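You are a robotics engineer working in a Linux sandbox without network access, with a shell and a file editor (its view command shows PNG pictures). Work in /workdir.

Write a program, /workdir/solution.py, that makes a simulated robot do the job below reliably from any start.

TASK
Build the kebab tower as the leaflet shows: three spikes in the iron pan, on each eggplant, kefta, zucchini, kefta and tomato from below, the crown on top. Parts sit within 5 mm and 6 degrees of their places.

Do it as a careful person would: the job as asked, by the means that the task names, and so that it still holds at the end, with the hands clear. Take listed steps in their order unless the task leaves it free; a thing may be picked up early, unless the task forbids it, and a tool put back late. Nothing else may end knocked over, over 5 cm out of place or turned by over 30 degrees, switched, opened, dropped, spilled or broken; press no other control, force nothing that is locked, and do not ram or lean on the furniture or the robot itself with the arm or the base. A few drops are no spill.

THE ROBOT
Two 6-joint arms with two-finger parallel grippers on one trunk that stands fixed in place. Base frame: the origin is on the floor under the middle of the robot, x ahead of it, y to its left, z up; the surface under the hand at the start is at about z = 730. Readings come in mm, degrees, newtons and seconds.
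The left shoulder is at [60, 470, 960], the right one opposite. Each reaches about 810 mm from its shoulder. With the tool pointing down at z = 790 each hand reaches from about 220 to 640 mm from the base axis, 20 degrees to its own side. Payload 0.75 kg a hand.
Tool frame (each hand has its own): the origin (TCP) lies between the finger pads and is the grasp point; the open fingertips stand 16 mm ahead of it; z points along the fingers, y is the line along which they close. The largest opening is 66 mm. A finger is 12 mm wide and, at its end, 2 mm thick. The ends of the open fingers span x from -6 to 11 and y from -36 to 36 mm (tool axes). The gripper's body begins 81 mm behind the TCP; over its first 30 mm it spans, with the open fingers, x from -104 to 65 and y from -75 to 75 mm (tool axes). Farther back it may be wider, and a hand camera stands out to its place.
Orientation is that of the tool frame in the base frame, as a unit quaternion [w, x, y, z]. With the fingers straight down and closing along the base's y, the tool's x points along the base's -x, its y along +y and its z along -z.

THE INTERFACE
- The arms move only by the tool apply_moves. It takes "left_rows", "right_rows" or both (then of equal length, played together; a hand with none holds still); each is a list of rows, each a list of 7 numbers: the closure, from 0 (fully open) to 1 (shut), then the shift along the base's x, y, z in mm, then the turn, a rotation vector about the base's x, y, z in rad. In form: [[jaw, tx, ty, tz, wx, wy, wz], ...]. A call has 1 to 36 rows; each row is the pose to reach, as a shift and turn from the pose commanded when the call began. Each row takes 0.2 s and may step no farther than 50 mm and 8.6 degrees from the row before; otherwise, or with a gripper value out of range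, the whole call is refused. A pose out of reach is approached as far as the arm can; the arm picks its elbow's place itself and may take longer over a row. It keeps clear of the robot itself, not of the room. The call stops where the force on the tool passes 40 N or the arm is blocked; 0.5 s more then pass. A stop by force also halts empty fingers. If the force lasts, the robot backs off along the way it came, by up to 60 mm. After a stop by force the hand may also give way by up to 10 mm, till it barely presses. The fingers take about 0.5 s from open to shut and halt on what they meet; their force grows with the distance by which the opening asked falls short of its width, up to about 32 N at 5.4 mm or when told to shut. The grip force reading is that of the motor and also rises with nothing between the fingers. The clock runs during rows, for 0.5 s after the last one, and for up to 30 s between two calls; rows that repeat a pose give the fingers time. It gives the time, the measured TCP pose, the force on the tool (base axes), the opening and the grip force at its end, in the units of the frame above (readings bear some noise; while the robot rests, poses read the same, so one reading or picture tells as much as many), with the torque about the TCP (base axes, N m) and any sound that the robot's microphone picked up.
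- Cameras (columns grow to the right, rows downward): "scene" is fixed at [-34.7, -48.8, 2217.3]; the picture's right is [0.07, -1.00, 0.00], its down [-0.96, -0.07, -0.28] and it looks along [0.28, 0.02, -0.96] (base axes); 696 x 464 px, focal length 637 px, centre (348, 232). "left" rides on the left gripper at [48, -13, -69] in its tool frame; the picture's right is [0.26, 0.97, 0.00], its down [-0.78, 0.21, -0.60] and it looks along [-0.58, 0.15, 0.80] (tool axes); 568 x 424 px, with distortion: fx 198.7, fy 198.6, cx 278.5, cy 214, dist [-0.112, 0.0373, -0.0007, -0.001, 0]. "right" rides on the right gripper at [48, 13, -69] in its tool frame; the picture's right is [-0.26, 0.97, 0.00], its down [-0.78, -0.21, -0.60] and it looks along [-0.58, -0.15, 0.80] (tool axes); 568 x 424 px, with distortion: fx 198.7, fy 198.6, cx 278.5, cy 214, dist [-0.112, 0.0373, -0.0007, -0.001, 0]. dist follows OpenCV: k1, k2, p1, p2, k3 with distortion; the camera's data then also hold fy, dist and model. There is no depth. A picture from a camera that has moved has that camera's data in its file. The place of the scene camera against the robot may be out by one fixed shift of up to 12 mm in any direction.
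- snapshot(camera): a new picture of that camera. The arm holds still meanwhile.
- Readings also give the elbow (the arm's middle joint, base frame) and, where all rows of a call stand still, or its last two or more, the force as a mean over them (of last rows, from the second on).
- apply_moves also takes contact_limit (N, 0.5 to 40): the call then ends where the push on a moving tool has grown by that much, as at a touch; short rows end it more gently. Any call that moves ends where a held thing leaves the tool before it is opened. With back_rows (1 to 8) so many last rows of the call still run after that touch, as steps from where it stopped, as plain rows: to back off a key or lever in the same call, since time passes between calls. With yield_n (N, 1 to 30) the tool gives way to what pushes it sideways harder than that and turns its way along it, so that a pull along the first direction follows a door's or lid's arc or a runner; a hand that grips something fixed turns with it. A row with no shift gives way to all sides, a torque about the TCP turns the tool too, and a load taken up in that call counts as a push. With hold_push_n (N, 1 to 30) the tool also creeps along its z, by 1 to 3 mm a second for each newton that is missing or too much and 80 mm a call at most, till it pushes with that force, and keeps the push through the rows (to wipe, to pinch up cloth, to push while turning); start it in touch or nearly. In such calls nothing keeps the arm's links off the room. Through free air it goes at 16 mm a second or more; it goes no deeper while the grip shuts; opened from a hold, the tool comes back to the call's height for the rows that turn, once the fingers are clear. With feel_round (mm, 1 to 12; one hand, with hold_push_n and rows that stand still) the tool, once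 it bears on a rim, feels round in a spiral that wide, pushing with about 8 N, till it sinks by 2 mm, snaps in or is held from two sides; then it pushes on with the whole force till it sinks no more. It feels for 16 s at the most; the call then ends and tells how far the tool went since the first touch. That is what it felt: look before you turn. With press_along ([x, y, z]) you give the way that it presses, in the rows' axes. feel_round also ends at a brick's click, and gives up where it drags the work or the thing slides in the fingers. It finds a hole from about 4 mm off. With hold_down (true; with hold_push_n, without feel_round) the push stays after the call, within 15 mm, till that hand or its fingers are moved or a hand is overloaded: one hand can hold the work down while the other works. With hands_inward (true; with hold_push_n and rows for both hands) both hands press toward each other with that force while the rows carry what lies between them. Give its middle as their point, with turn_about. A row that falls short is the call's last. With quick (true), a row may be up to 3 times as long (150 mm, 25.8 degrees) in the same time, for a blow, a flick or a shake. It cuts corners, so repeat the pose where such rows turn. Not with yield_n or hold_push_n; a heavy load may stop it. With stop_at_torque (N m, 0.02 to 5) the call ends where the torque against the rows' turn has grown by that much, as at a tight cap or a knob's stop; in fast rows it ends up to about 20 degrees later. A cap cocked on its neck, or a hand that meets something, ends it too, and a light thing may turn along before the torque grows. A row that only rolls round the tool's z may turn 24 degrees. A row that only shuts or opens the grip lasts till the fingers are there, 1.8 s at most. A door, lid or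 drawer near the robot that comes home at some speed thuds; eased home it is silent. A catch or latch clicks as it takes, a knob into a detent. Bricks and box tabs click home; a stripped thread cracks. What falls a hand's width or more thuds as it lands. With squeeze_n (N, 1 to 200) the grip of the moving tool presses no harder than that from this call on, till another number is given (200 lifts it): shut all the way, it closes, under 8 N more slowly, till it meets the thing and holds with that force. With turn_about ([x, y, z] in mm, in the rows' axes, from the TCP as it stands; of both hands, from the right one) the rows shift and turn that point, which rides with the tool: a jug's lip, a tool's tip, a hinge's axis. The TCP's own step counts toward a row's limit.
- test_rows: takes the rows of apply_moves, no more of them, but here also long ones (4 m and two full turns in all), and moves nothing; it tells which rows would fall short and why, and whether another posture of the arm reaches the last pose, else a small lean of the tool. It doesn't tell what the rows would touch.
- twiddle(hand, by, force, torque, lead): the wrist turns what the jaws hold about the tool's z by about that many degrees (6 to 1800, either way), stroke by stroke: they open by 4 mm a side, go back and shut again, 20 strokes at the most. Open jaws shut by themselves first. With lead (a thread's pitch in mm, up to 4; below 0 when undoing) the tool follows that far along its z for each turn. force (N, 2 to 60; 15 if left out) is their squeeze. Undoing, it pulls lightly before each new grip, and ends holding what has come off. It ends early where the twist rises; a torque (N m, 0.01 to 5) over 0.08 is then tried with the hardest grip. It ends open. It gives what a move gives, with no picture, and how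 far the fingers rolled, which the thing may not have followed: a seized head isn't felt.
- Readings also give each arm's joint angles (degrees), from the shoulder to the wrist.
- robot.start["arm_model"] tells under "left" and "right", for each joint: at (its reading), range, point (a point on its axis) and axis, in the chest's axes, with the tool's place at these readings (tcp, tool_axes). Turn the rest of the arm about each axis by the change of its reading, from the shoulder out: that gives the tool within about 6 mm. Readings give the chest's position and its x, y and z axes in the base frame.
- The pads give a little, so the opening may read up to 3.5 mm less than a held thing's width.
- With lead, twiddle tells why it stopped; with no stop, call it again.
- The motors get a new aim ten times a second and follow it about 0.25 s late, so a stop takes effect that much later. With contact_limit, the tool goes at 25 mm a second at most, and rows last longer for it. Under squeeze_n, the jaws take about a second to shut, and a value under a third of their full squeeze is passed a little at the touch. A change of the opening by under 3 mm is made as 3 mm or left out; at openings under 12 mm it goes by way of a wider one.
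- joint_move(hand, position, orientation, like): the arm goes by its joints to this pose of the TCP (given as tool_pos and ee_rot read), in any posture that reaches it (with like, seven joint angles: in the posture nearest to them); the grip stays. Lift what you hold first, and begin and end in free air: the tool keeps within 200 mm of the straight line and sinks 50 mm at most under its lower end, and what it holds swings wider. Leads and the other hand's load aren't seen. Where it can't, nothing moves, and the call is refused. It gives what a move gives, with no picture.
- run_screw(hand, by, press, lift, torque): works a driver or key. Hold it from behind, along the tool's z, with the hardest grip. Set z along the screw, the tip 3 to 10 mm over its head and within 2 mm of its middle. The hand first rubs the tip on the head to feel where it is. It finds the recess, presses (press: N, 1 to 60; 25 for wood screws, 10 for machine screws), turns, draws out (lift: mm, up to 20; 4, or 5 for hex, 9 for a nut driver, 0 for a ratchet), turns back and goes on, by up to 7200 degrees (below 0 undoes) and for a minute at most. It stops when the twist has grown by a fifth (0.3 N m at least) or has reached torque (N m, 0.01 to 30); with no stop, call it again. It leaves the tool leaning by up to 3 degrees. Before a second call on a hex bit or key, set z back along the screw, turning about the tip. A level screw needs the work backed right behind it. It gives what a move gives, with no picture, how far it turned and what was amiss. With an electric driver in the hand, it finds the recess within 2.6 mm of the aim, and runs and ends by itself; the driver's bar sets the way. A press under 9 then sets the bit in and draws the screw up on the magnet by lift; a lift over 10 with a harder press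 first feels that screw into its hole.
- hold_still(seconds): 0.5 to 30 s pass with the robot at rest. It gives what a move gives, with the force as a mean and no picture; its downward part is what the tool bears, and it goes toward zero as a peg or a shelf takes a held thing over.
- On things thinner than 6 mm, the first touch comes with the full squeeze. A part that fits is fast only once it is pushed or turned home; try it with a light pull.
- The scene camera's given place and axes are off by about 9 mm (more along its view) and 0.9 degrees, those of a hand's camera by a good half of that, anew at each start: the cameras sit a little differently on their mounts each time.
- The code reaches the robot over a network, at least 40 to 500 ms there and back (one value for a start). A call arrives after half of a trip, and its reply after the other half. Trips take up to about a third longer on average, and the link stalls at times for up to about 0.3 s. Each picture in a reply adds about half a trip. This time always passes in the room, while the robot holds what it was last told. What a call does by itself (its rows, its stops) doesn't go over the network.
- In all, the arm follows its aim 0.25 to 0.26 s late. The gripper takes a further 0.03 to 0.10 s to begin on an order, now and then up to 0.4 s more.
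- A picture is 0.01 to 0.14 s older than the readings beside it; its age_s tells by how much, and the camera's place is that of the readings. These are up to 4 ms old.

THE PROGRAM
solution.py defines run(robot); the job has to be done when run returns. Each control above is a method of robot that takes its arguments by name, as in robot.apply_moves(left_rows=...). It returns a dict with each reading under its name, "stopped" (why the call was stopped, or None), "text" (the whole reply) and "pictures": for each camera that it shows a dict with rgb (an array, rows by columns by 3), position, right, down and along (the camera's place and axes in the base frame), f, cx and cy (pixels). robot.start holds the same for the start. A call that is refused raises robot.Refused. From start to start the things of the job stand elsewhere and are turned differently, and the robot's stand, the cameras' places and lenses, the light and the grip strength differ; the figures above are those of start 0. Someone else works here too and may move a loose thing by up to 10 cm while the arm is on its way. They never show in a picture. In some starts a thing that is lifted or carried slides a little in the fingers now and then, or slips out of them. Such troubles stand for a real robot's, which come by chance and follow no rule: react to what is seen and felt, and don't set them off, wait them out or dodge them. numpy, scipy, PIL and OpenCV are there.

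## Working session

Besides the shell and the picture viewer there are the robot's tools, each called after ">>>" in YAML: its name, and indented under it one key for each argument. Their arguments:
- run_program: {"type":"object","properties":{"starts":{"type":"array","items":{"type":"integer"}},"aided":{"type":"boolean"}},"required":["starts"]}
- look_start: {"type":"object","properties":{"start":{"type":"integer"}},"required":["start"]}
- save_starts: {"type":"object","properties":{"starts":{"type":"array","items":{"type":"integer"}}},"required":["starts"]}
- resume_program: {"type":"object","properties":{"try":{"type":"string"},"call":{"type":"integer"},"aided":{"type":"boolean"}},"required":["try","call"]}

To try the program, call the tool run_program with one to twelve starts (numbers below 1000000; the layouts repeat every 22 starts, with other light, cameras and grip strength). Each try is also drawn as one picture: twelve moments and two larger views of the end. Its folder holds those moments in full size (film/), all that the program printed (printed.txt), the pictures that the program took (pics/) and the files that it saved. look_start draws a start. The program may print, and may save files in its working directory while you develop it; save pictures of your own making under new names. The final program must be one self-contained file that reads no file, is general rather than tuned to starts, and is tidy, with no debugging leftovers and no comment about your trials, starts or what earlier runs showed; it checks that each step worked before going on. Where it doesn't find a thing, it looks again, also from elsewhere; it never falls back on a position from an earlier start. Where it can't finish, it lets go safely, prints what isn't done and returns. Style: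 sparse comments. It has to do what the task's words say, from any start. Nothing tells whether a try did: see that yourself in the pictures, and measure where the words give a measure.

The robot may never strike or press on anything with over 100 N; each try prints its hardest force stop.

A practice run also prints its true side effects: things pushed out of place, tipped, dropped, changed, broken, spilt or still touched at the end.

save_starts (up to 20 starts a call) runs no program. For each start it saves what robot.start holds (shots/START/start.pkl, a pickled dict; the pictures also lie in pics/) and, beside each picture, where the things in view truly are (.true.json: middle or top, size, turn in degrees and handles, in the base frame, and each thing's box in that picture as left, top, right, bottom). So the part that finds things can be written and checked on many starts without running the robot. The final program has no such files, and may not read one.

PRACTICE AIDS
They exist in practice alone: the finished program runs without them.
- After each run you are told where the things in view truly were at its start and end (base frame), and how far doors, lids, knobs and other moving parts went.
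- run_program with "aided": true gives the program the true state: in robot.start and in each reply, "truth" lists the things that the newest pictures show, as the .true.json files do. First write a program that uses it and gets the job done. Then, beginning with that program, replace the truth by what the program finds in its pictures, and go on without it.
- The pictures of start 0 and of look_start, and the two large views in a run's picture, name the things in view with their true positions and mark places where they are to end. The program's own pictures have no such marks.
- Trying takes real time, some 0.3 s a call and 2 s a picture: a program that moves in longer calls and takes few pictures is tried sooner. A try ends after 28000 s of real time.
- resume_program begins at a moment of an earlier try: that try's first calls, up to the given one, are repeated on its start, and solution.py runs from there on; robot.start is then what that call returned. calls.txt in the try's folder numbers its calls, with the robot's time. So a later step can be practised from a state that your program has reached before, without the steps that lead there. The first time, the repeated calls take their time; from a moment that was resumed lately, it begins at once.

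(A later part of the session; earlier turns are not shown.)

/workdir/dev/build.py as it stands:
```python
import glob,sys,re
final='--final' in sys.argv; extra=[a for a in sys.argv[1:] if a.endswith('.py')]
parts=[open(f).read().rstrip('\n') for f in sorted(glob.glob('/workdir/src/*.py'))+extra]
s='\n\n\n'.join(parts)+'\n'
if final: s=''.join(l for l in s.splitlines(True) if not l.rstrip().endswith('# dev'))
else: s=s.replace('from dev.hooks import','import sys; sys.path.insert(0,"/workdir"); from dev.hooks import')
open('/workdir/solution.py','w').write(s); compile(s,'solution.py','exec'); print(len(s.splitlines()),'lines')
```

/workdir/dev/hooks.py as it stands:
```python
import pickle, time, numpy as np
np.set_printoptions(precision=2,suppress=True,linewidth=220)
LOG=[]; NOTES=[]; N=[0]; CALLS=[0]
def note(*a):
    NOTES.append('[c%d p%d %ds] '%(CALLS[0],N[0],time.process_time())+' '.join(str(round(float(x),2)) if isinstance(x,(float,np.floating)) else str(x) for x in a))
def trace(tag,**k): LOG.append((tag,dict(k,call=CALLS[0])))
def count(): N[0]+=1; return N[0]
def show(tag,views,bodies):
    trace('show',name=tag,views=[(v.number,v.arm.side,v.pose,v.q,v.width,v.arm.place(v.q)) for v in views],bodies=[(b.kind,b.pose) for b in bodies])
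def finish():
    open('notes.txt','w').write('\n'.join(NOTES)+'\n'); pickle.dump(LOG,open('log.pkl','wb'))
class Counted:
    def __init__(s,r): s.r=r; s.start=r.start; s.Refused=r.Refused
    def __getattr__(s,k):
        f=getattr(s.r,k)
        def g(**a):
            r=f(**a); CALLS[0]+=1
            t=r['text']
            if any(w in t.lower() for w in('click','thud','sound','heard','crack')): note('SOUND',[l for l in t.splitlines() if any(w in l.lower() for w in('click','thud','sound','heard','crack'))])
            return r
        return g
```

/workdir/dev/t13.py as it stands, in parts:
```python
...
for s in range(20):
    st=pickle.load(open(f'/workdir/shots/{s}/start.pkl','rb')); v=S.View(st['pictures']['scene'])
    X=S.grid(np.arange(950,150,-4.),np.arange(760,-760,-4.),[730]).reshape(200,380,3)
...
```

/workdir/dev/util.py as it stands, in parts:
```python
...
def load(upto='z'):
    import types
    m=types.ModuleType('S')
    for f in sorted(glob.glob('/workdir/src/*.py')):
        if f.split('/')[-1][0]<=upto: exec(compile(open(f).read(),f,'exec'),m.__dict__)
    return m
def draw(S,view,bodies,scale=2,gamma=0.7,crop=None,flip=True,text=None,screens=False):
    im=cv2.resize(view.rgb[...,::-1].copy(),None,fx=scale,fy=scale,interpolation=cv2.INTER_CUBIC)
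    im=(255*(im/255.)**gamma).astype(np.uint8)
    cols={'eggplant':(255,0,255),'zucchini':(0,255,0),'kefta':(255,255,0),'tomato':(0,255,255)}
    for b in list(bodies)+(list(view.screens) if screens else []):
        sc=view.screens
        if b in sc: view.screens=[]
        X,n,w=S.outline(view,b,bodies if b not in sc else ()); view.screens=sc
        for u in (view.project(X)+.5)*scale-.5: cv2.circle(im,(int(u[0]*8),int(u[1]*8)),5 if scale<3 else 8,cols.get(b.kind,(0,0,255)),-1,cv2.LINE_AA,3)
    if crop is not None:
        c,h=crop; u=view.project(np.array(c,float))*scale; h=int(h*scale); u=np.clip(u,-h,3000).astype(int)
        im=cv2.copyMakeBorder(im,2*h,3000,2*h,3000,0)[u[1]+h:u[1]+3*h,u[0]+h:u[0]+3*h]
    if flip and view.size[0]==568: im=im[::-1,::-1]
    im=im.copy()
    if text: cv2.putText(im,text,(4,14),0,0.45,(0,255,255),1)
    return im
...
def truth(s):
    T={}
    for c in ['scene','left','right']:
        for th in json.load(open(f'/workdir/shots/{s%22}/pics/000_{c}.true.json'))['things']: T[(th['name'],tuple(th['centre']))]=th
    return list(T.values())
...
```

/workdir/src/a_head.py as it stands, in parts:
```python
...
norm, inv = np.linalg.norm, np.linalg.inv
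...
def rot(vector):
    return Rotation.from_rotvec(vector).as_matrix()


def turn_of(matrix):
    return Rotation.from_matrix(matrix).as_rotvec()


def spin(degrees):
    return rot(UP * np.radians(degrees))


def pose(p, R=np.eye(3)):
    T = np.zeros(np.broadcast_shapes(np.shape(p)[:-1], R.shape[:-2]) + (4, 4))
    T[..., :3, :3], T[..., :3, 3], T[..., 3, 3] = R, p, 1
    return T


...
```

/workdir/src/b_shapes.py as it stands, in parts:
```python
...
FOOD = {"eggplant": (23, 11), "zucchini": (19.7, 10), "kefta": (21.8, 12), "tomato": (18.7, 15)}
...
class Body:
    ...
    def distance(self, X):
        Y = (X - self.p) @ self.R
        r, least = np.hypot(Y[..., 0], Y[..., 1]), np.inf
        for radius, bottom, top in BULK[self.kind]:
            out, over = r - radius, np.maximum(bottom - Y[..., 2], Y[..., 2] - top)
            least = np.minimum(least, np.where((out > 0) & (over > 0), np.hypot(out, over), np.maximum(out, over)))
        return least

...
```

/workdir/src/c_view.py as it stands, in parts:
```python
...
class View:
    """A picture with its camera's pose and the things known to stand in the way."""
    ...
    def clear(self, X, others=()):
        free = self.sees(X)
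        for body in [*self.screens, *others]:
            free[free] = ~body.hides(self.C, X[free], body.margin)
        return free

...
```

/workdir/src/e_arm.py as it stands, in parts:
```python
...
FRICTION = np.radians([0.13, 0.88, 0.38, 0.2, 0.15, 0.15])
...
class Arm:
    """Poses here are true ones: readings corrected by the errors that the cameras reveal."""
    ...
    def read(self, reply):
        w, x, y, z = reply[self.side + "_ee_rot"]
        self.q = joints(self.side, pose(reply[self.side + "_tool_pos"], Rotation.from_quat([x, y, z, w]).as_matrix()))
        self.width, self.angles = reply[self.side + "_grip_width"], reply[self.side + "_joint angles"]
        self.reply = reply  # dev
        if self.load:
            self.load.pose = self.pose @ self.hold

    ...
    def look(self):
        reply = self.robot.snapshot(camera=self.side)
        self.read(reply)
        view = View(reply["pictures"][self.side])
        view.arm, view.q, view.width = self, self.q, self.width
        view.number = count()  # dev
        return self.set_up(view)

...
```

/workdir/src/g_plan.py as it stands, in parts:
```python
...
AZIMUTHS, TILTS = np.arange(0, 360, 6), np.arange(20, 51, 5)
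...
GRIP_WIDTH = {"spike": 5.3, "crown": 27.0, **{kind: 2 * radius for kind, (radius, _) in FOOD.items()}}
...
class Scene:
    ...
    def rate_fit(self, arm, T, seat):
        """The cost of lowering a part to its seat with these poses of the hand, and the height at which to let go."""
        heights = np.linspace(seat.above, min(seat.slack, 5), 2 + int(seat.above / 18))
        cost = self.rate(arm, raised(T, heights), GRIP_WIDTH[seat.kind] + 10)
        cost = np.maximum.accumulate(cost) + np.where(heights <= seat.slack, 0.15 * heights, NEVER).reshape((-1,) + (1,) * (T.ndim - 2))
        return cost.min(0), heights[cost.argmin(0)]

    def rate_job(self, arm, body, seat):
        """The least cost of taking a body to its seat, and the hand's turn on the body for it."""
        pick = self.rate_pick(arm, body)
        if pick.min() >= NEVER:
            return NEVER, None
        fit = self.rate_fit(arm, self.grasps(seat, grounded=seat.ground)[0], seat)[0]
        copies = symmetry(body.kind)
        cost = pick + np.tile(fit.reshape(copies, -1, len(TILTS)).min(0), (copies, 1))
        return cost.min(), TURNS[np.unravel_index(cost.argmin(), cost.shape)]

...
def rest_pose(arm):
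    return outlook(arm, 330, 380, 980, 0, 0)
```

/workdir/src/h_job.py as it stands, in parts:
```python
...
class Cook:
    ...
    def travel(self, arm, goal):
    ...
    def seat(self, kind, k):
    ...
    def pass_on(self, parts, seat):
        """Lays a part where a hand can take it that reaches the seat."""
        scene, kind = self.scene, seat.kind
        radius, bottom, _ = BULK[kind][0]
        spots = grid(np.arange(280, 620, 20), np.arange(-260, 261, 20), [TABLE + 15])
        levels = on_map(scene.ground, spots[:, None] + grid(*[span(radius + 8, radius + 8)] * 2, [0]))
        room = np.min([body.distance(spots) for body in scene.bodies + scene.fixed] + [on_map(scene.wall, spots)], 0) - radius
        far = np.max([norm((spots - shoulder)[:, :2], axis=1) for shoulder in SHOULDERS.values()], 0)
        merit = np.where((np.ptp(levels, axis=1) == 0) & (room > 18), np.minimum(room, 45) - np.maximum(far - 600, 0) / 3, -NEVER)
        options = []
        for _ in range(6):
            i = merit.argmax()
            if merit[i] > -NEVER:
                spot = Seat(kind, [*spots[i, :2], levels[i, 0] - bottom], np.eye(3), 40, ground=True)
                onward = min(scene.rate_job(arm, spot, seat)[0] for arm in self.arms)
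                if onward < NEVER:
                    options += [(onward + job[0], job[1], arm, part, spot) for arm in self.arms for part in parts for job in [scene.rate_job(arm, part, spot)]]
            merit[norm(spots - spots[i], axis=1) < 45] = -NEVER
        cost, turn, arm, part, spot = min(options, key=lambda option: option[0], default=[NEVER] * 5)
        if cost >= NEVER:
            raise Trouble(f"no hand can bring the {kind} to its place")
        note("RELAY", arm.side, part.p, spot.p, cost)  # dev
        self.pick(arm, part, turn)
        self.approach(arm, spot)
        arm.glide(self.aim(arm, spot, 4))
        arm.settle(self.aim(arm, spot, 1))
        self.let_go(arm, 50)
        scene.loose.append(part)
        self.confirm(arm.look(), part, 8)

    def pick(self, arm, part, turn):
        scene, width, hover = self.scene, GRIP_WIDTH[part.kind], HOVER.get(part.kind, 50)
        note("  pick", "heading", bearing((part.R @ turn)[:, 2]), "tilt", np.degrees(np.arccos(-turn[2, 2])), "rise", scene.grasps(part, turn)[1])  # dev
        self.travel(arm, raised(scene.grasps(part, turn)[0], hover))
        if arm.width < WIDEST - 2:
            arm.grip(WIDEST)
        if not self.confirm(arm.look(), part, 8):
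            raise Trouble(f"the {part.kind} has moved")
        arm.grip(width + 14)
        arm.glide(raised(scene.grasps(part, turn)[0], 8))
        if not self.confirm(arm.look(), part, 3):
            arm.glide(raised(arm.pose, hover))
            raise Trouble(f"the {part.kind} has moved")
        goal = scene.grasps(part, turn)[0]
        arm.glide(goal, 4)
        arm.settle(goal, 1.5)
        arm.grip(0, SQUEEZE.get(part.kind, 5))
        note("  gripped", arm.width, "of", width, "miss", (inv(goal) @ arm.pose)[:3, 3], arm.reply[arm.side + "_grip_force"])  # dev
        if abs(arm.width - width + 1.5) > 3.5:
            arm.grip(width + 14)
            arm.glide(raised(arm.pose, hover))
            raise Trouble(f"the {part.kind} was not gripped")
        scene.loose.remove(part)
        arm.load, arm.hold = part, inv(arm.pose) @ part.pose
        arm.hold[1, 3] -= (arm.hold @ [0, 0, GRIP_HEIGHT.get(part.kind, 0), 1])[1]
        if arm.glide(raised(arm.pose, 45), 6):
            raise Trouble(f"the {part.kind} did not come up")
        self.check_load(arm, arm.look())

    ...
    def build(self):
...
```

```bash
cd /workdir/dev && cat > mock.py <<'E'
# planner dry run on true layouts with an ideal arm and no vision
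from util import *
import dev.hooks as H, traceback
S=load(); KN={'egg':'eggplant','zuc':'zucchini','kef':'kefta','sma':'tomato','ste':'spike'}
class Fake:
    Refused=KeyError
    def __init__(s,st):
        s.start=st; s.T={}; s.w={'left':66,'right':66}; s.rows=0; s.hold={}
        for h in s.w:
            w,x,y,z=st[h+'_ee_rot']; s.T[h]=S.pose(st[h+'_tool_pos'],S.Rotation.from_quat([x,y,z,w]).as_matrix())
    def reply(s):
        r={'stopped':None,'text':''}
        for h,T in s.T.items():
            x,y,z,w=S.Rotation.from_matrix(T[:3,:3]).as_quat(); r.update({h+'_ee_rot':[w,x,y,z],h+'_tool_pos':T[:3,3],h+'_grip_width':s.w[h],h+'_joint angles':[0]*7,h+'_force':0,h+'_grip_force':0})
        return r
    def apply_moves(s,**k):
        for h in s.w:
            if h+'_rows' in k:
                R=np.array(k[h+'_rows']); assert len(R)<=36; s.rows+=len(R)
                d=np.diff(np.vstack([np.zeros(7),R]),axis=0); assert S.norm(d[:,1:4],axis=1).max()<33,('step',d)
                M=S.rot(np.vstack([np.zeros(3),R[:,4:]])); a=np.degrees(S.norm(S.turn_of(M[1:]@M[:-1].transpose(0,2,1)),axis=1)).max(); assert a<6.5,a
                s.T[h]=S.pose(s.T[h][:3,3]+R[-1,1:4],M[-1]@s.T[h][:3,:3]); s.w[h]=66*(1-R[-1,0]) if R[-1,0]<1 else s.next
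        return s.reply()
    def joint_move(s,**k): return s.reply()
S.FRICTION[:]=0; S.Arm.sag=lambda s,q:q*0
class C(S.Cook):
    def confirm(s,v,b,r): s.arms[0].robot.next=S.GRIP_WIDTH[b.kind]-1; return True
    def check_load(s,a,v): pass
    def measure(s,a,k): pass
class V: screens=[]
S.Arm.look=lambda s:V(); S.refine=lambda *a,**k:0; S.support=lambda *a:0; S.show=lambda *a:0
for s in map(int,sys.argv[1:]):
    H.NOTES.clear(); r=Fake(pickle.load(open(f'/workdir/shots/{s}/start.pkl','rb'))); c=C(r); sc=c.scene; t0=time.time()
    for t in truth(s):
        p=np.array(t['centre'],float); k=KN.get(t['name'][:3])
        if t['name'][:3]=='iro': sc.pan=S.Body('pan',[*p[:2],730],S.spin(t['yaw']-30))
        elif k=='spike' and t['size'][2]==172: sc.loose.append(S.Body(k,[*p[:2],734])); sc.fixed.append(S.Body('rack',[*p[:2],730]))
        elif k in S.FOOD: sc.loose.append(S.Body(k,[*p[:2],730+S.FOOD[k][1]]))
    sc.loose.append(S.Body('crown',[650,-450,730],S.spin(17*s)))
    rng=np.random.default_rng(s)
    for k,n in (('eggplant',3),('zucchini',3),('tomato',3),('kefta',6)):
        while sum(b.kind==k for b in sc.loose)<n:
            p=np.array([rng.uniform(280,640),rng.uniform(100,420),730+S.FOOD[k][1]])
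            if all(b.distance(p)>50 for b in sc.bodies): sc.loose.append(S.Body(k,p))
    c.survey=lambda:[c.travel(a,S.rest_pose(a)) for a in c.arms]
    try: c.build(); res='ok'
    except S.Trouble as e: res=str(e)
    except Exception: res=traceback.format_exc()
    hs=[int(float(n.split('height ')[1].split()[0])) for n in H.NOTES if 'approach' in n]
    print(s,res,'relays',sum('RELAY' in n for n in H.NOTES),'rows',r.rows,'t',int(time.time()-t0),hs,flush=True)
    open(f'/tmp/mock{s}.txt','w').write('\n'.join(H.NOTES))
E
python3 mock.py 0 && cat /tmp/mock0.txt | grep -v "miss\|down\|entered\|PLACED" | head -70
```

```text
0 ok relays 0 rows 3468 t 11 [0, 0, 0, 5, 21, 37, 66, 51, 20, 38, 21, 21, 36, 20, 20, 5, 5, 5, 0]
[c0 p0 0s] FETCH spike 1 right [ 588. -265.  734.] costs [10000.   10000.   10000.       3.43     3.87     2.95]
[c0 p0 0s]   pick heading 36.0 tilt 35.0 rise 0.0
[c0 p0 0s]   approach cost 1.0 height 0.0 heading 42.0 [45.43 53.16 49.82 -2.94 42.11  4.99]
[c0 p0 1s]    settle right [5.74 0.   8.19] -> [-0.01 -0.17 -0.  ]
[c0 p0 1s] FETCH spike 0 right [ 579. -211.  734.] costs [10000.   10000.       2.39     0.83]
[c0 p0 1s]   pick heading 36.0 tilt 25.0 rise 0.0
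[c0 p0 1s]   approach cost 0.25 height 0.0 heading 48.0 [45.31 39.13 72.92  1.67 42.98 -3.66]
[c0 p0 1s]    settle right [4.23 0.   9.06] -> [-0.01  0.09 -0.  ]
[c0 p0 1s] FETCH spike 2 right [ 571. -156.  734.] costs [10000.      2.2]
[c0 p0 1s]   pick heading 30.0 tilt 25.0 rise 0.0
[c0 p0 1s]   approach cost 1.95 height 0.0 heading 72.0 [ 48.86  54.24  44.29  11.2   58.75 -27.04]
[c0 p0 2s]    settle right [ 4.23 -0.    9.06] -> [ 0. -0. -0.]
[c0 p0 2s] FETCH eggplant 1 left [320. 110. 741.] costs [   26.2     21.72    22.6  10000.      24.28 10000.  ]
[c0 p0 2s]   pick heading -144.0 tilt 50.0 rise 2.77
[c0 p0 2s]   approach cost 9.49 height 5.0 heading -90.0 [-31.72  64.15  49.57 -56.79  51.15  89.9 ]
[c0 p0 2s]    settle left [7.66 0.   6.43] -> [ 0. -0.  0.]
[c0 p0 2s] FETCH eggplant 0 left [365. 247. 741.] costs [   23.82    20.44 10000.   10000.  ]
[c0 p0 2s]   pick heading -132.0 tilt 45.0 rise 2.81
[c0 p0 2s]   approach cost 8.69 height 21.11 heading -6.0 [-61.1   61.66  51.95  50.05  49.16 -83.36]
[c0 p0 3s]    settle left [7.07 0.   7.07] -> [0. 0. 0.]
[c0 p0 3s] FETCH eggplant 2 left [303. 396. 741.] costs [   20.94 10000.  ]
[c0 p0 3s]   pick heading 84.0 tilt 30.0 rise 2.43
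[c0 p0 3s]   approach cost 8.28 height 37.22 heading -48.0 [-46.18  42.37  84.44  -2.31  23.23   3.71]
[c0 p0 3s]    settle left [5.   0.   8.66] -> [-0.   -0.09 -0.  ]
[c0 p0 3s] FETCH kefta 1 left [ 293. -132.  742.] costs [   15.95 10000.      16.77 10000.   10000.   10000.      25.01    27.34    23.44    27.46    24.92    26.88]
[c0 p0 3s]   pick heading -66.0 tilt 30.0 rise 1.43
[c0 p0 4s]   approach cost 12.04 height 66.5 heading -54.0 [-41.39  56.25  51.89  -9.24  42.84  17.77]
[c0 p0 4s]    settle left [ 5.   -0.    8.66] -> [-0.1  -0.39 -0.  ]
[c0 p0 4s] FETCH kefta 0 right [333. -47. 742.] costs [10000.      12.58 10000.   10000.   10000.      16.78    11.98    16.89    14.26    16.34]
[c0 p0 4s]   pick heading 60.0 tilt 20.0 rise 0.75
[c0 p0 4s]   approach cost 8.32 height 51.12 heading 48.0 [45.4  46.34 68.5   1.26 45.18 -3.33]
[c0 p0 5s]    settle right [ 3.42 -0.    9.4 ] -> [-0.    0.04 -0.  ]
[c0 p0 5s] FETCH kefta 2 right [ 473. -423.  742.] costs [10000.   10000.   10000.   10000.      18.21    18.32    15.78    17.75]
[c0 p0 5s]   pick heading -72.0 tilt 35.0 rise 1.64
[c0 p0 5s]   approach cost 6.33 height 20.38 heading 18.0 [ 58.43  55.32  55.61 -31.42  45.53  58.08]
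[c0 p0 6s]    settle right [5.74 0.   8.19] -> [-0. -0. -0.]
[c0 p0 6s] FETCH zucchini 1 left [635. 355. 740.] costs [   16.97    13.48    15.85 10000.   10000.      19.68]
[c0 p0 6s]   pick heading -24.0 tilt 30.0 rise 3.43
[c0 p0 6s]   approach cost 7.88 height 38.0 heading -54.0 [-41.39  54.24  51.06  -8.79  45.64  17.14]
[c0 p0 6s]    settle left [ 5.   -0.    8.66] -> [-0.1  -0.39 -0.  ]
[c0 p0 6s] FETCH zucchini 0 right [278.  25. 740.] costs [   13.78    12.38 10000.       8.73]
[c0 p0 6s]   pick heading 66.0 tilt 20.0 rise 2.75
[c0 p0 7s]   approach cost 4.5 height 21.5 heading 48.0 [45.4  44.22 67.61  1.19 48.2  -3.24]
[c0 p0 7s]    settle right [3.42 0.   9.4 ] -> [-0.    0.04 -0.  ]
[c0 p0 7s] FETCH zucchini 2 left [479. 328. 740.] costs [   11.15 10000.  ]
[c0 p0 7s]   pick heading -54.0 tilt 20.0 rise 2.75
[c0 p0 7s]   approach cost 4.46 height 21.5 heading -48.0 [-46.29  41.99  71.84  -0.81  46.18   2.17]
[c0 p0 7s]    settle left [3.42 0.   9.4 ] -> [-0.   -0.03 -0.  ]
[c0 p0 8s] FETCH kefta 1 right [ 342. -338.  742.] costs [10000.   10000.   10000.      20.65    20.76    20.19]
[c0 p0 8s]   pick heading 120.0 tilt 35.0 rise 1.64
[c0 p0 8s]   approach cost 8.67 height 36.6 heading 24.0 [ 48.97  56.37  44.8  -19.01  48.03  33.86]
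[c0 p0 8s]    settle right [ 5.74 -0.    8.19] -> [ 0. -0.  0.]
[c0 p0 8s] FETCH kefta 0 right [ 352. -449.  742.] costs [10000.   10000.      13.38    13.51]
[c0 p0 8s]   pick heading -78.0 tilt 20.0 rise 0.75
[c0 p0 8s]   approach cost 3.74 height 20.8 heading 48.0 [45.4  42.63 66.52  1.15 50.87 -3.17]
[c0 p0 9s]    settle right [3.42 0.   9.4 ] -> [-0.    0.04 -0.  ]
[c0 p0 9s] FETCH kefta 2 right [ 269. -271.  742.] costs [10000.      15.33]
[c0 p0 9s]   pick heading 132.0 tilt 25.0 rise 1.13
[c0 p0 9s]   approach cost 4.71 height 20.8 heading 54.0 [51.46 52.73 48.55  1.33 53.75 -3.09]
[c0 p0 9s]    settle right [4.23 0.   9.06] -> [-0.    0.06 -0.  ]
[c0 p0 9s] FETCH tomato 1 left [509.31 186.33 745.  ] costs [   12.36    12.68    14.75 10000.   10000.   10000.  ]
[c0 p0 9s]   pick heading 6.0 tilt 30.0 rise 0.0
[c0 p0 9s]   approach cost 6.94 height 5.0 heading -48.0 [-42.44  50.81  48.79  -3.59  50.57   7.1 ]
[c0 p0 10s]    settle left [5.   0.   8.66] -> [-0.02 -0.18 -0.  ]
[c0 p0 10s] FETCH tomato 0 left [572.78 392.08 745.  ] costs [   11.37    13.94 10000.   10000.  ]
[c0 p0 10s]   pick heading -30.0 tilt 25.0 rise 0.0
[c0 p0 10s]   approach cost 7.24 height 5.0 heading -48.0 [-51.15  53.74  41.6    1.54  59.7   -3.64]
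[c0 p0 10s]    settle left [4.23 0.   9.06] -> [-0.    0.07 -0.  ]
[c0 p0 10s] FETCH tomato 2 left [475.7  399.22 745.  ] costs [   11.13 10000.  ]
[c0 p0 10s]   pick heading 30.0 tilt 20.0 rise 0.0
```

```bash
cd /workdir && python3 - <<'E'
p='src/g_plan.py'; s=open(p).read()
s=s.replace("cost = pick + np.tile(","cost = pick + 0.012 * (TILTS - 35) ** 2 + np.tile(")
s=s.replace("2 + int(seat.above / 18))","2 + int(seat.above / 13))")
open(p,'w').write(s)
E
python3 dev/build.py; cd dev; (python3 mock.py 1 2 3 4 5 6 7 8 9 10 > /tmp/m1.txt &  python3 mock.py 11 12 13 14 15 16 17 18 19 > /tmp/m2.txt; wait); cat /tmp/m1.txt /tmp/m2.txt
```

```text
1249 lines
1 ok relays 0 rows 3429 t 14 [0, 0, 0, 65, 29, 29, 41, 17, 17, 16, 16, 16, 16, 16, 16, 16, 16, 16, 0]
2 no spike is to be seen relays 0 rows 277 t 0 [0, 0]
3 ok relays 0 rows 3557 t 10 [0, 0, 0, 101, 29, 29, 78, 17, 17, 71, 16, 16, 38, 16, 16, 16, 16, 16, 0]
4 ok relays 0 rows 3353 t 12 [0, 0, 0, 89, 29, 29, 66, 17, 17, 49, 16, 16, 27, 16, 16, 16, 16, 16, 0]
5 there is no free way for the arm relays 0 rows 370 t 1 [0, 0, 0]
6 no hand can bring the zucchini to its place relays 0 rows 1901 t 10 [0, 0, 0, 29, 29, 29, 41, 17, 17, 60, 60]
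7 ok relays 0 rows 3297 t 12 [0, 0, 0, 89, 17, 29, 66, 17, 17, 38, 38, 16, 16, 16, 16, 16, 16, 16, 0]
8 ok relays 0 rows 3303 t 13 [0, 0, 0, 77, 77, 29, 54, 17, 17, 27, 27, 16, 16, 16, 16, 16, 16, 16, 0]
9 ok relays 0 rows 3542 t 15 [0, 0, 0, 29, 29, 29, 17, 17, 17, 27, 16, 38, 16, 16, 16, 16, 16, 16, 0]
10 ok relays 0 rows 3473 t 15 [0, 0, 0, 17, 29, 29, 41, 17, 17, 16, 16, 16, 16, 16, 16, 16, 16, 16, 0]
11 ok relays 0 rows 3393 t 15 [0, 0, 0, 29, 29, 29, 41, 17, 17, 16, 16, 16, 16, 16, 16, 16, 16, 16, 0]
12 ok relays 0 rows 3437 t 12 [0, 0, 0, 77, 29, 29, 54, 54, 17, 38, 16, 16, 27, 16, 16, 16, 16, 16, 0]
13 ok relays 0 rows 3372 t 10 [0, 0, 0, 101, 29, 29, 66, 17, 17, 38, 27, 16, 38, 16, 16, 16, 16, 16, 0]
14 ok relays 0 rows 3207 t 12 [0, 0, 0, 101, 17, 29, 54, 17, 17, 71, 38, 16, 16, 16, 16, 16, 16, 16, 0]
15 no hand can bring the eggplant to its place relays 0 rows 859 t 2 [0, 0, 0, 101, 5]
16 ok relays 0 rows 3403 t 19 [0, 0, 0, 29, 29, 29, 41, 17, 17, 16, 16, 16, 16, 16, 16, 16, 16, 16, 0]
17 ok relays 5 rows 4174 t 15 [0, 0, 0, 113, 0, 41, 29, 78, 17, 17, 0, 60, 0, 16, 16, 38, 16, 16, 0, 16, 0, 16, 16, 0]
18 ok relays 0 rows 3493 t 15 [0, 0, 0, 65, 29, 29, 17, 29, 17, 16, 16, 16, 16, 16, 16, 16, 16, 16, 0]
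19 ok relays 0 rows 3432 t 14 [0, 0, 0, 29, 29, 29, 41, 17, 17, 27, 60, 16, 16, 16, 16, 16, 16, 16, 0]
```

>>> run_program:
  starts: [0,1]

```text
start 0: the program crashed; ended at 12 s after 6 calls; force stops 0; side effects: none; picture: runs/010_start0/film.png
truly, at the start (base frame, mm): iron drip pan middle [496.0, 5.0, 745.0], turned -81.0 degrees; steel spike middle [571.0, -156.0, 820.0], turned -81.0 degrees; steel spike middle [579.0, -211.0, 820.0], turned -81.0 degrees; steel spike middle [588.0, -265.0, 820.0], turned -81.0 degrees; eggplant round middle [303.0, 396.0, 746.0], turned 58.0 degrees; eggplant round middle [320.0, 110.0, 741.0], turned -89.0 degrees; eggplant round middle [365.0, 247.0, 749.0], turned 28.0 degrees; kefta patty middle [293.0, -132.0, 746.0], turned 128.0 degrees; kefta patty middle [352.0, -449.0, 742.0], turned 75.0 degrees; kefta patty middle [333.0, -47.0, 742.0], turned -134.0 degrees; zucchini round middle [479.0, 328.0, 748.0], turned -91.0 degrees; zucchini round middle [635.0, 355.0, 740.0], turned -5.0 degrees; zucchini round middle [278.0, 25.0, 740.0], turned 161.0 degrees; kefta patty middle [269.0, -271.0, 742.0], turned 27.0 degrees; kefta patty middle [473.0, -423.0, 742.0], turned -164.0 degrees; kefta patty middle [342.0, -338.0, 750.0], turned -169.0 degrees
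truly, at the end (base frame, mm): iron drip pan middle [496.0, 5.0, 745.0], turned -81.0 degrees; steel spike middle [571.0, -156.0, 820.0], turned -81.0 degrees; steel spike middle [579.0, -211.0, 820.0], turned -81.0 degrees; steel spike middle [588.0, -265.0, 820.0], turned -81.0 degrees; eggplant round middle [303.0, 396.0, 746.0], turned 58.0 degrees; eggplant round middle [320.0, 110.0, 741.0], turned -89.0 degrees; eggplant round middle [365.0, 247.0, 749.0], turned 28.0 degrees; kefta patty middle [293.0, -132.0, 746.0], turned 128.0 degrees; kefta patty middle [352.0, -449.0, 742.0], turned 75.0 degrees; kefta patty middle [333.0, -47.0, 742.0], turned -134.0 degrees; zucchini round middle [479.0, 328.0, 748.0], turned -91.0 degrees; zucchini round middle [635.0, 355.0, 740.0], turned -5.0 degrees; zucchini round middle [278.0, 25.0, 740.0], turned 161.0 degrees; kefta patty middle [269.0, -271.0, 742.0], turned 27.0 degrees; kefta patty middle [473.0, -423.0, 742.0], turned -164.0 degrees; kefta patty middle [342.0, -338.0, 750.0], turned -169.0 degrees
Traceback (most recent call last):
  File "solution.py", line 1245, in run
    Cook(robot).build()
    ~~~~~~~~~~~~~~~~~^^
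  File "solution.py", line 1234, in build
    self.survey()
    ~~~~~~~~~~~^^
  File "solution.py", line 1008, in survey
    own.append(arm.look())
               ~~~~~~~~^^
  File "solution.py", line 654, in look
    self.read(reply)
    ~~~~~~~~~^^^^^^^
  File "solution.py", line 635, in read
    w, x, y, z = reply[self.side + "_ee_rot"]
                 ~~~~~^^^^^^^^^^^^^^^^^^^^^^^
KeyError: 'left_ee_rot'

start 1: the program crashed; ended at 12 s after 6 calls; force stops 0; side effects: none; picture: runs/010_start1/film.png
truly, at the start (base frame, mm): iron drip pan middle [479.0, 25.0, 745.0], turned -89.0 degrees; steel spike middle [543.0, -139.0, 820.0], turned -99.0 degrees; steel spike middle [535.0, -193.0, 820.0], turned -99.0 degrees; steel spike middle [527.0, -248.0, 820.0], turned -99.0 degrees; eggplant round middle [273.0, 401.0, 741.0], turned -132.0 degrees; eggplant round middle [366.0, 238.0, 749.0], turned 97.0 degrees; eggplant round middle [536.0, 263.0, 749.0], turned 41.0 degrees; kefta patty middle [429.0, -313.0, 750.0], turned -3.0 degrees; kefta patty middle [364.0, -460.0, 742.0], turned -84.0 degrees; kefta patty middle [711.0, -238.0, 742.0], turned 138.0 degrees; zucchini round middle [682.0, 311.0, 740.0], turned -46.0 degrees; zucchini round middle [270.0, 238.0, 740.0], turned -172.0 degrees; zucchini round middle [323.0, 87.0, 740.0], turned 173.0 degrees; kefta patty middle [293.0, 2.0, 742.0], turned 11.0 degrees; kefta patty middle [322.0, -67.0, 742.0], turned -77.0 degrees; kefta patty middle [465.0, -440.0, 742.0], turned -145.0 degrees
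truly, at the end (base frame, mm): iron drip pan middle [479.0, 25.0, 745.0], turned -89.0 degrees; steel spike middle [543.0, -139.0, 820.0], turned -99.0 degrees; steel spike middle [535.0, -193.0, 820.0], turned -99.0 degrees; steel spike middle [527.0, -248.0, 820.0], turned -99.0 degrees; eggplant round middle [273.0, 401.0, 741.0], turned -132.0 degrees; eggplant round middle [366.0, 238.0, 749.0], turned 97.0 degrees; eggplant round middle [536.0, 263.0, 749.0], turned 41.0 degrees; kefta patty middle [429.0, -313.0, 750.0], turned -3.0 degrees; kefta patty middle [364.0, -460.0, 742.0], turned -84.0 degrees; kefta patty middle [711.0, -238.0, 742.0], turned 138.0 degrees; zucchini round middle [682.0, 311.0, 740.0], turned -46.0 degrees; zucchini round middle [270.0, 238.0, 740.0], turned -172.0 degrees; zucchini round middle [323.0, 87.0, 740.0], turned 173.0 degrees; kefta patty middle [293.0, 2.0, 742.0], turned 11.0 degrees; kefta patty middle [322.0, -67.0, 742.0], turned -77.0 degrees; kefta patty middle [465.0, -440.0, 742.0], turned -145.0 degrees
Traceback (most recent call last):
  File "solution.py", line 1245, in run
    Cook(robot).build()
    ~~~~~~~~~~~~~~~~~^^
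  File "solution.py", line 1234, in build
    self.survey()
    ~~~~~~~~~~~^^
  File "solution.py", line 1008, in survey
    own.append(arm.look())
               ~~~~~~~~^^
  File "solution.py", line 654, in look
    self.read(reply)
    ~~~~~~~~~^^^^^^^
  File "solution.py", line 635, in read
    w, x, y, z = reply[self.side + "_ee_rot"]
                 ~~~~~^^^^^^^^^^^^^^^^^^^^^^^
KeyError: 'left_ee_rot'
```

```bash
cd /workdir && python3 - <<'E'
p='src/e_arm.py'; s=open(p).read()
s=s.replace('''        reply = self.robot.snapshot(camera=self.side)
        self.read(reply)
        view = View(reply["pictures"][self.side])
''','''        view = View(self.robot.snapshot(camera=self.side)["pictures"][self.side])
''')
open(p,'w').write(s)
E
sed -i "s/t=r\['text'\]/t=r.get('text','')/" dev/hooks.py; python3 dev/build.py; wc -l src/*
```

```text
1247 lines
   54 src/a_head.py
  133 src/b_shapes.py
  176 src/c_view.py
  200 src/d_find.py
  154 src/e_arm.py
   66 src/f_calib.py
  165 src/g_plan.py
  285 src/h_job.py
 1233 total
```

>>> run_program:
  starts: [0,1]

```text
start 0: the program ran to its end; ended at 361 s after 205 calls; force stops 0; side effects: none; picture: runs/011_start0/film.png
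truly, at the start (base frame, mm): iron drip pan middle [496.0, 5.0, 745.0], turned -81.0 degrees; steel spike middle [571.0, -156.0, 820.0], turned -81.0 degrees; steel spike middle [579.0, -211.0, 820.0], turned -81.0 degrees; steel spike middle [588.0, -265.0, 820.0], turned -81.0 degrees; eggplant round middle [303.0, 396.0, 746.0], turned 58.0 degrees; eggplant round middle [320.0, 110.0, 741.0], turned -89.0 degrees; eggplant round middle [365.0, 247.0, 749.0], turned 28.0 degrees; kefta patty middle [293.0, -132.0, 746.0], turned 128.0 degrees; kefta patty middle [352.0, -449.0, 742.0], turned 75.0 degrees; kefta patty middle [333.0, -47.0, 742.0], turned -134.0 degrees; zucchini round middle [479.0, 328.0, 748.0], turned -91.0 degrees; zucchini round middle [635.0, 355.0, 740.0], turned -5.0 degrees; zucchini round middle [278.0, 25.0, 740.0], turned 161.0 degrees; kefta patty middle [269.0, -271.0, 742.0], turned 27.0 degrees; kefta patty middle [473.0, -423.0, 742.0], turned -164.0 degrees; kefta patty middle [342.0, -338.0, 750.0], turned -169.0 degrees
truly, at the end (base frame, mm): iron drip pan middle [496.0, 5.0, 745.0], turned -81.0 degrees; steel spike middle [465.0, 44.0, 826.0], turned -83.0 degrees; steel spike middle [478.0, -41.0, 826.0], turned -73.0 degrees; steel spike middle [546.0, 13.0, 826.0], turned -72.0 degrees; eggplant round middle [303.0, 396.0, 746.0], turned 58.0 degrees; eggplant round middle [546.0, 12.0, 781.0], turned -112.0 degrees; eggplant round middle [478.0, -42.0, 781.0], turned -25.0 degrees; kefta patty middle [293.0, -132.0, 746.0], turned 128.0 degrees; kefta patty middle [352.0, -449.0, 742.0], turned 75.0 degrees; kefta patty middle [333.0, -47.0, 742.0], turned -134.0 degrees; zucchini round middle [479.0, 328.0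, 748.0], turned -91.0 degrees; zucchini round middle [635.0, 355.0, 740.0], turned -5.0 degrees; zucchini round middle [278.0, 25.0, 740.0], turned 161.0 degrees; kefta patty middle [269.0, -271.0, 742.0], turned 27.0 degrees; kefta patty middle [473.0, -423.0, 742.0], turned -164.0 degrees; kefta patty middle [342.0, -338.0, 750.0], turned -169.0 degrees
Not done: no hand can bring the eggplant to its place

start 1: the program ran to its end; ended at 406 s after 231 calls; force stops 0; side effects: none; picture: runs/011_start1/film.png
truly, at the start (base frame, mm): iron drip pan middle [479.0, 25.0, 745.0], turned -89.0 degrees; steel spike middle [543.0, -139.0, 820.0], turned -99.0 degrees; steel spike middle [535.0, -193.0, 820.0], turned -99.0 degrees; steel spike middle [527.0, -248.0, 820.0], turned -99.0 degrees; eggplant round middle [273.0, 401.0, 741.0], turned -132.0 degrees; eggplant round middle [366.0, 238.0, 749.0], turned 97.0 degrees; eggplant round middle [536.0, 263.0, 749.0], turned 41.0 degrees; kefta patty middle [429.0, -313.0, 750.0], turned -3.0 degrees; kefta patty middle [364.0, -460.0, 742.0], turned -84.0 degrees; kefta patty middle [711.0, -238.0, 742.0], turned 138.0 degrees; zucchini round middle [682.0, 311.0, 740.0], turned -46.0 degrees; zucchini round middle [270.0, 238.0, 740.0], turned -172.0 degrees; zucchini round middle [323.0, 87.0, 740.0], turned 173.0 degrees; kefta patty middle [293.0, 2.0, 742.0], turned 11.0 degrees; kefta patty middle [322.0, -67.0, 742.0], turned -77.0 degrees; kefta patty middle [465.0, -440.0, 742.0], turned -145.0 degrees
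truly, at the end (base frame, mm): iron drip pan middle [479.0, 25.0, 745.0], turned -89.0 degrees; steel spike middle [453.0, 68.0, 826.0], turned -70.0 degrees; steel spike middle [454.0, -19.0, 826.0], turned -80.0 degrees; steel spike middle [529.0, 26.0, 826.0], turned -87.0 degrees; eggplant round middle [273.0, 401.0, 741.0], turned -132.0 degrees; eggplant round middle [454.0, -18.0, 781.0], turned -161.0 degrees; eggplant round middle [529.0, 25.0, 781.0], turned -15.0 degrees; kefta patty middle [364.0, -460.0, 742.0], turned -84.0 degrees; kefta patty middle [711.0, -238.0, 742.0], turned 138.0 degrees; zucchini round middle [682.0, 311.0, 740.0], turned -46.0 degrees; zucchini round middle [270.0, 238.0, 740.0], turned -172.0 degrees; zucchini round middle [323.0, 87.0, 740.0], turned 173.0 degrees; kefta patty middle [293.0, 2.0, 742.0], turned 11.0 degrees; kefta patty middle [322.0, -67.0, 742.0], turned -77.0 degrees; kefta patty middle [465.0, -440.0, 742.0], turned -145.0 degrees; small tomato middle [529.0, 411.0, 745.0], turned -74.0 degrees
Not done: no eggplant is to be seen
```

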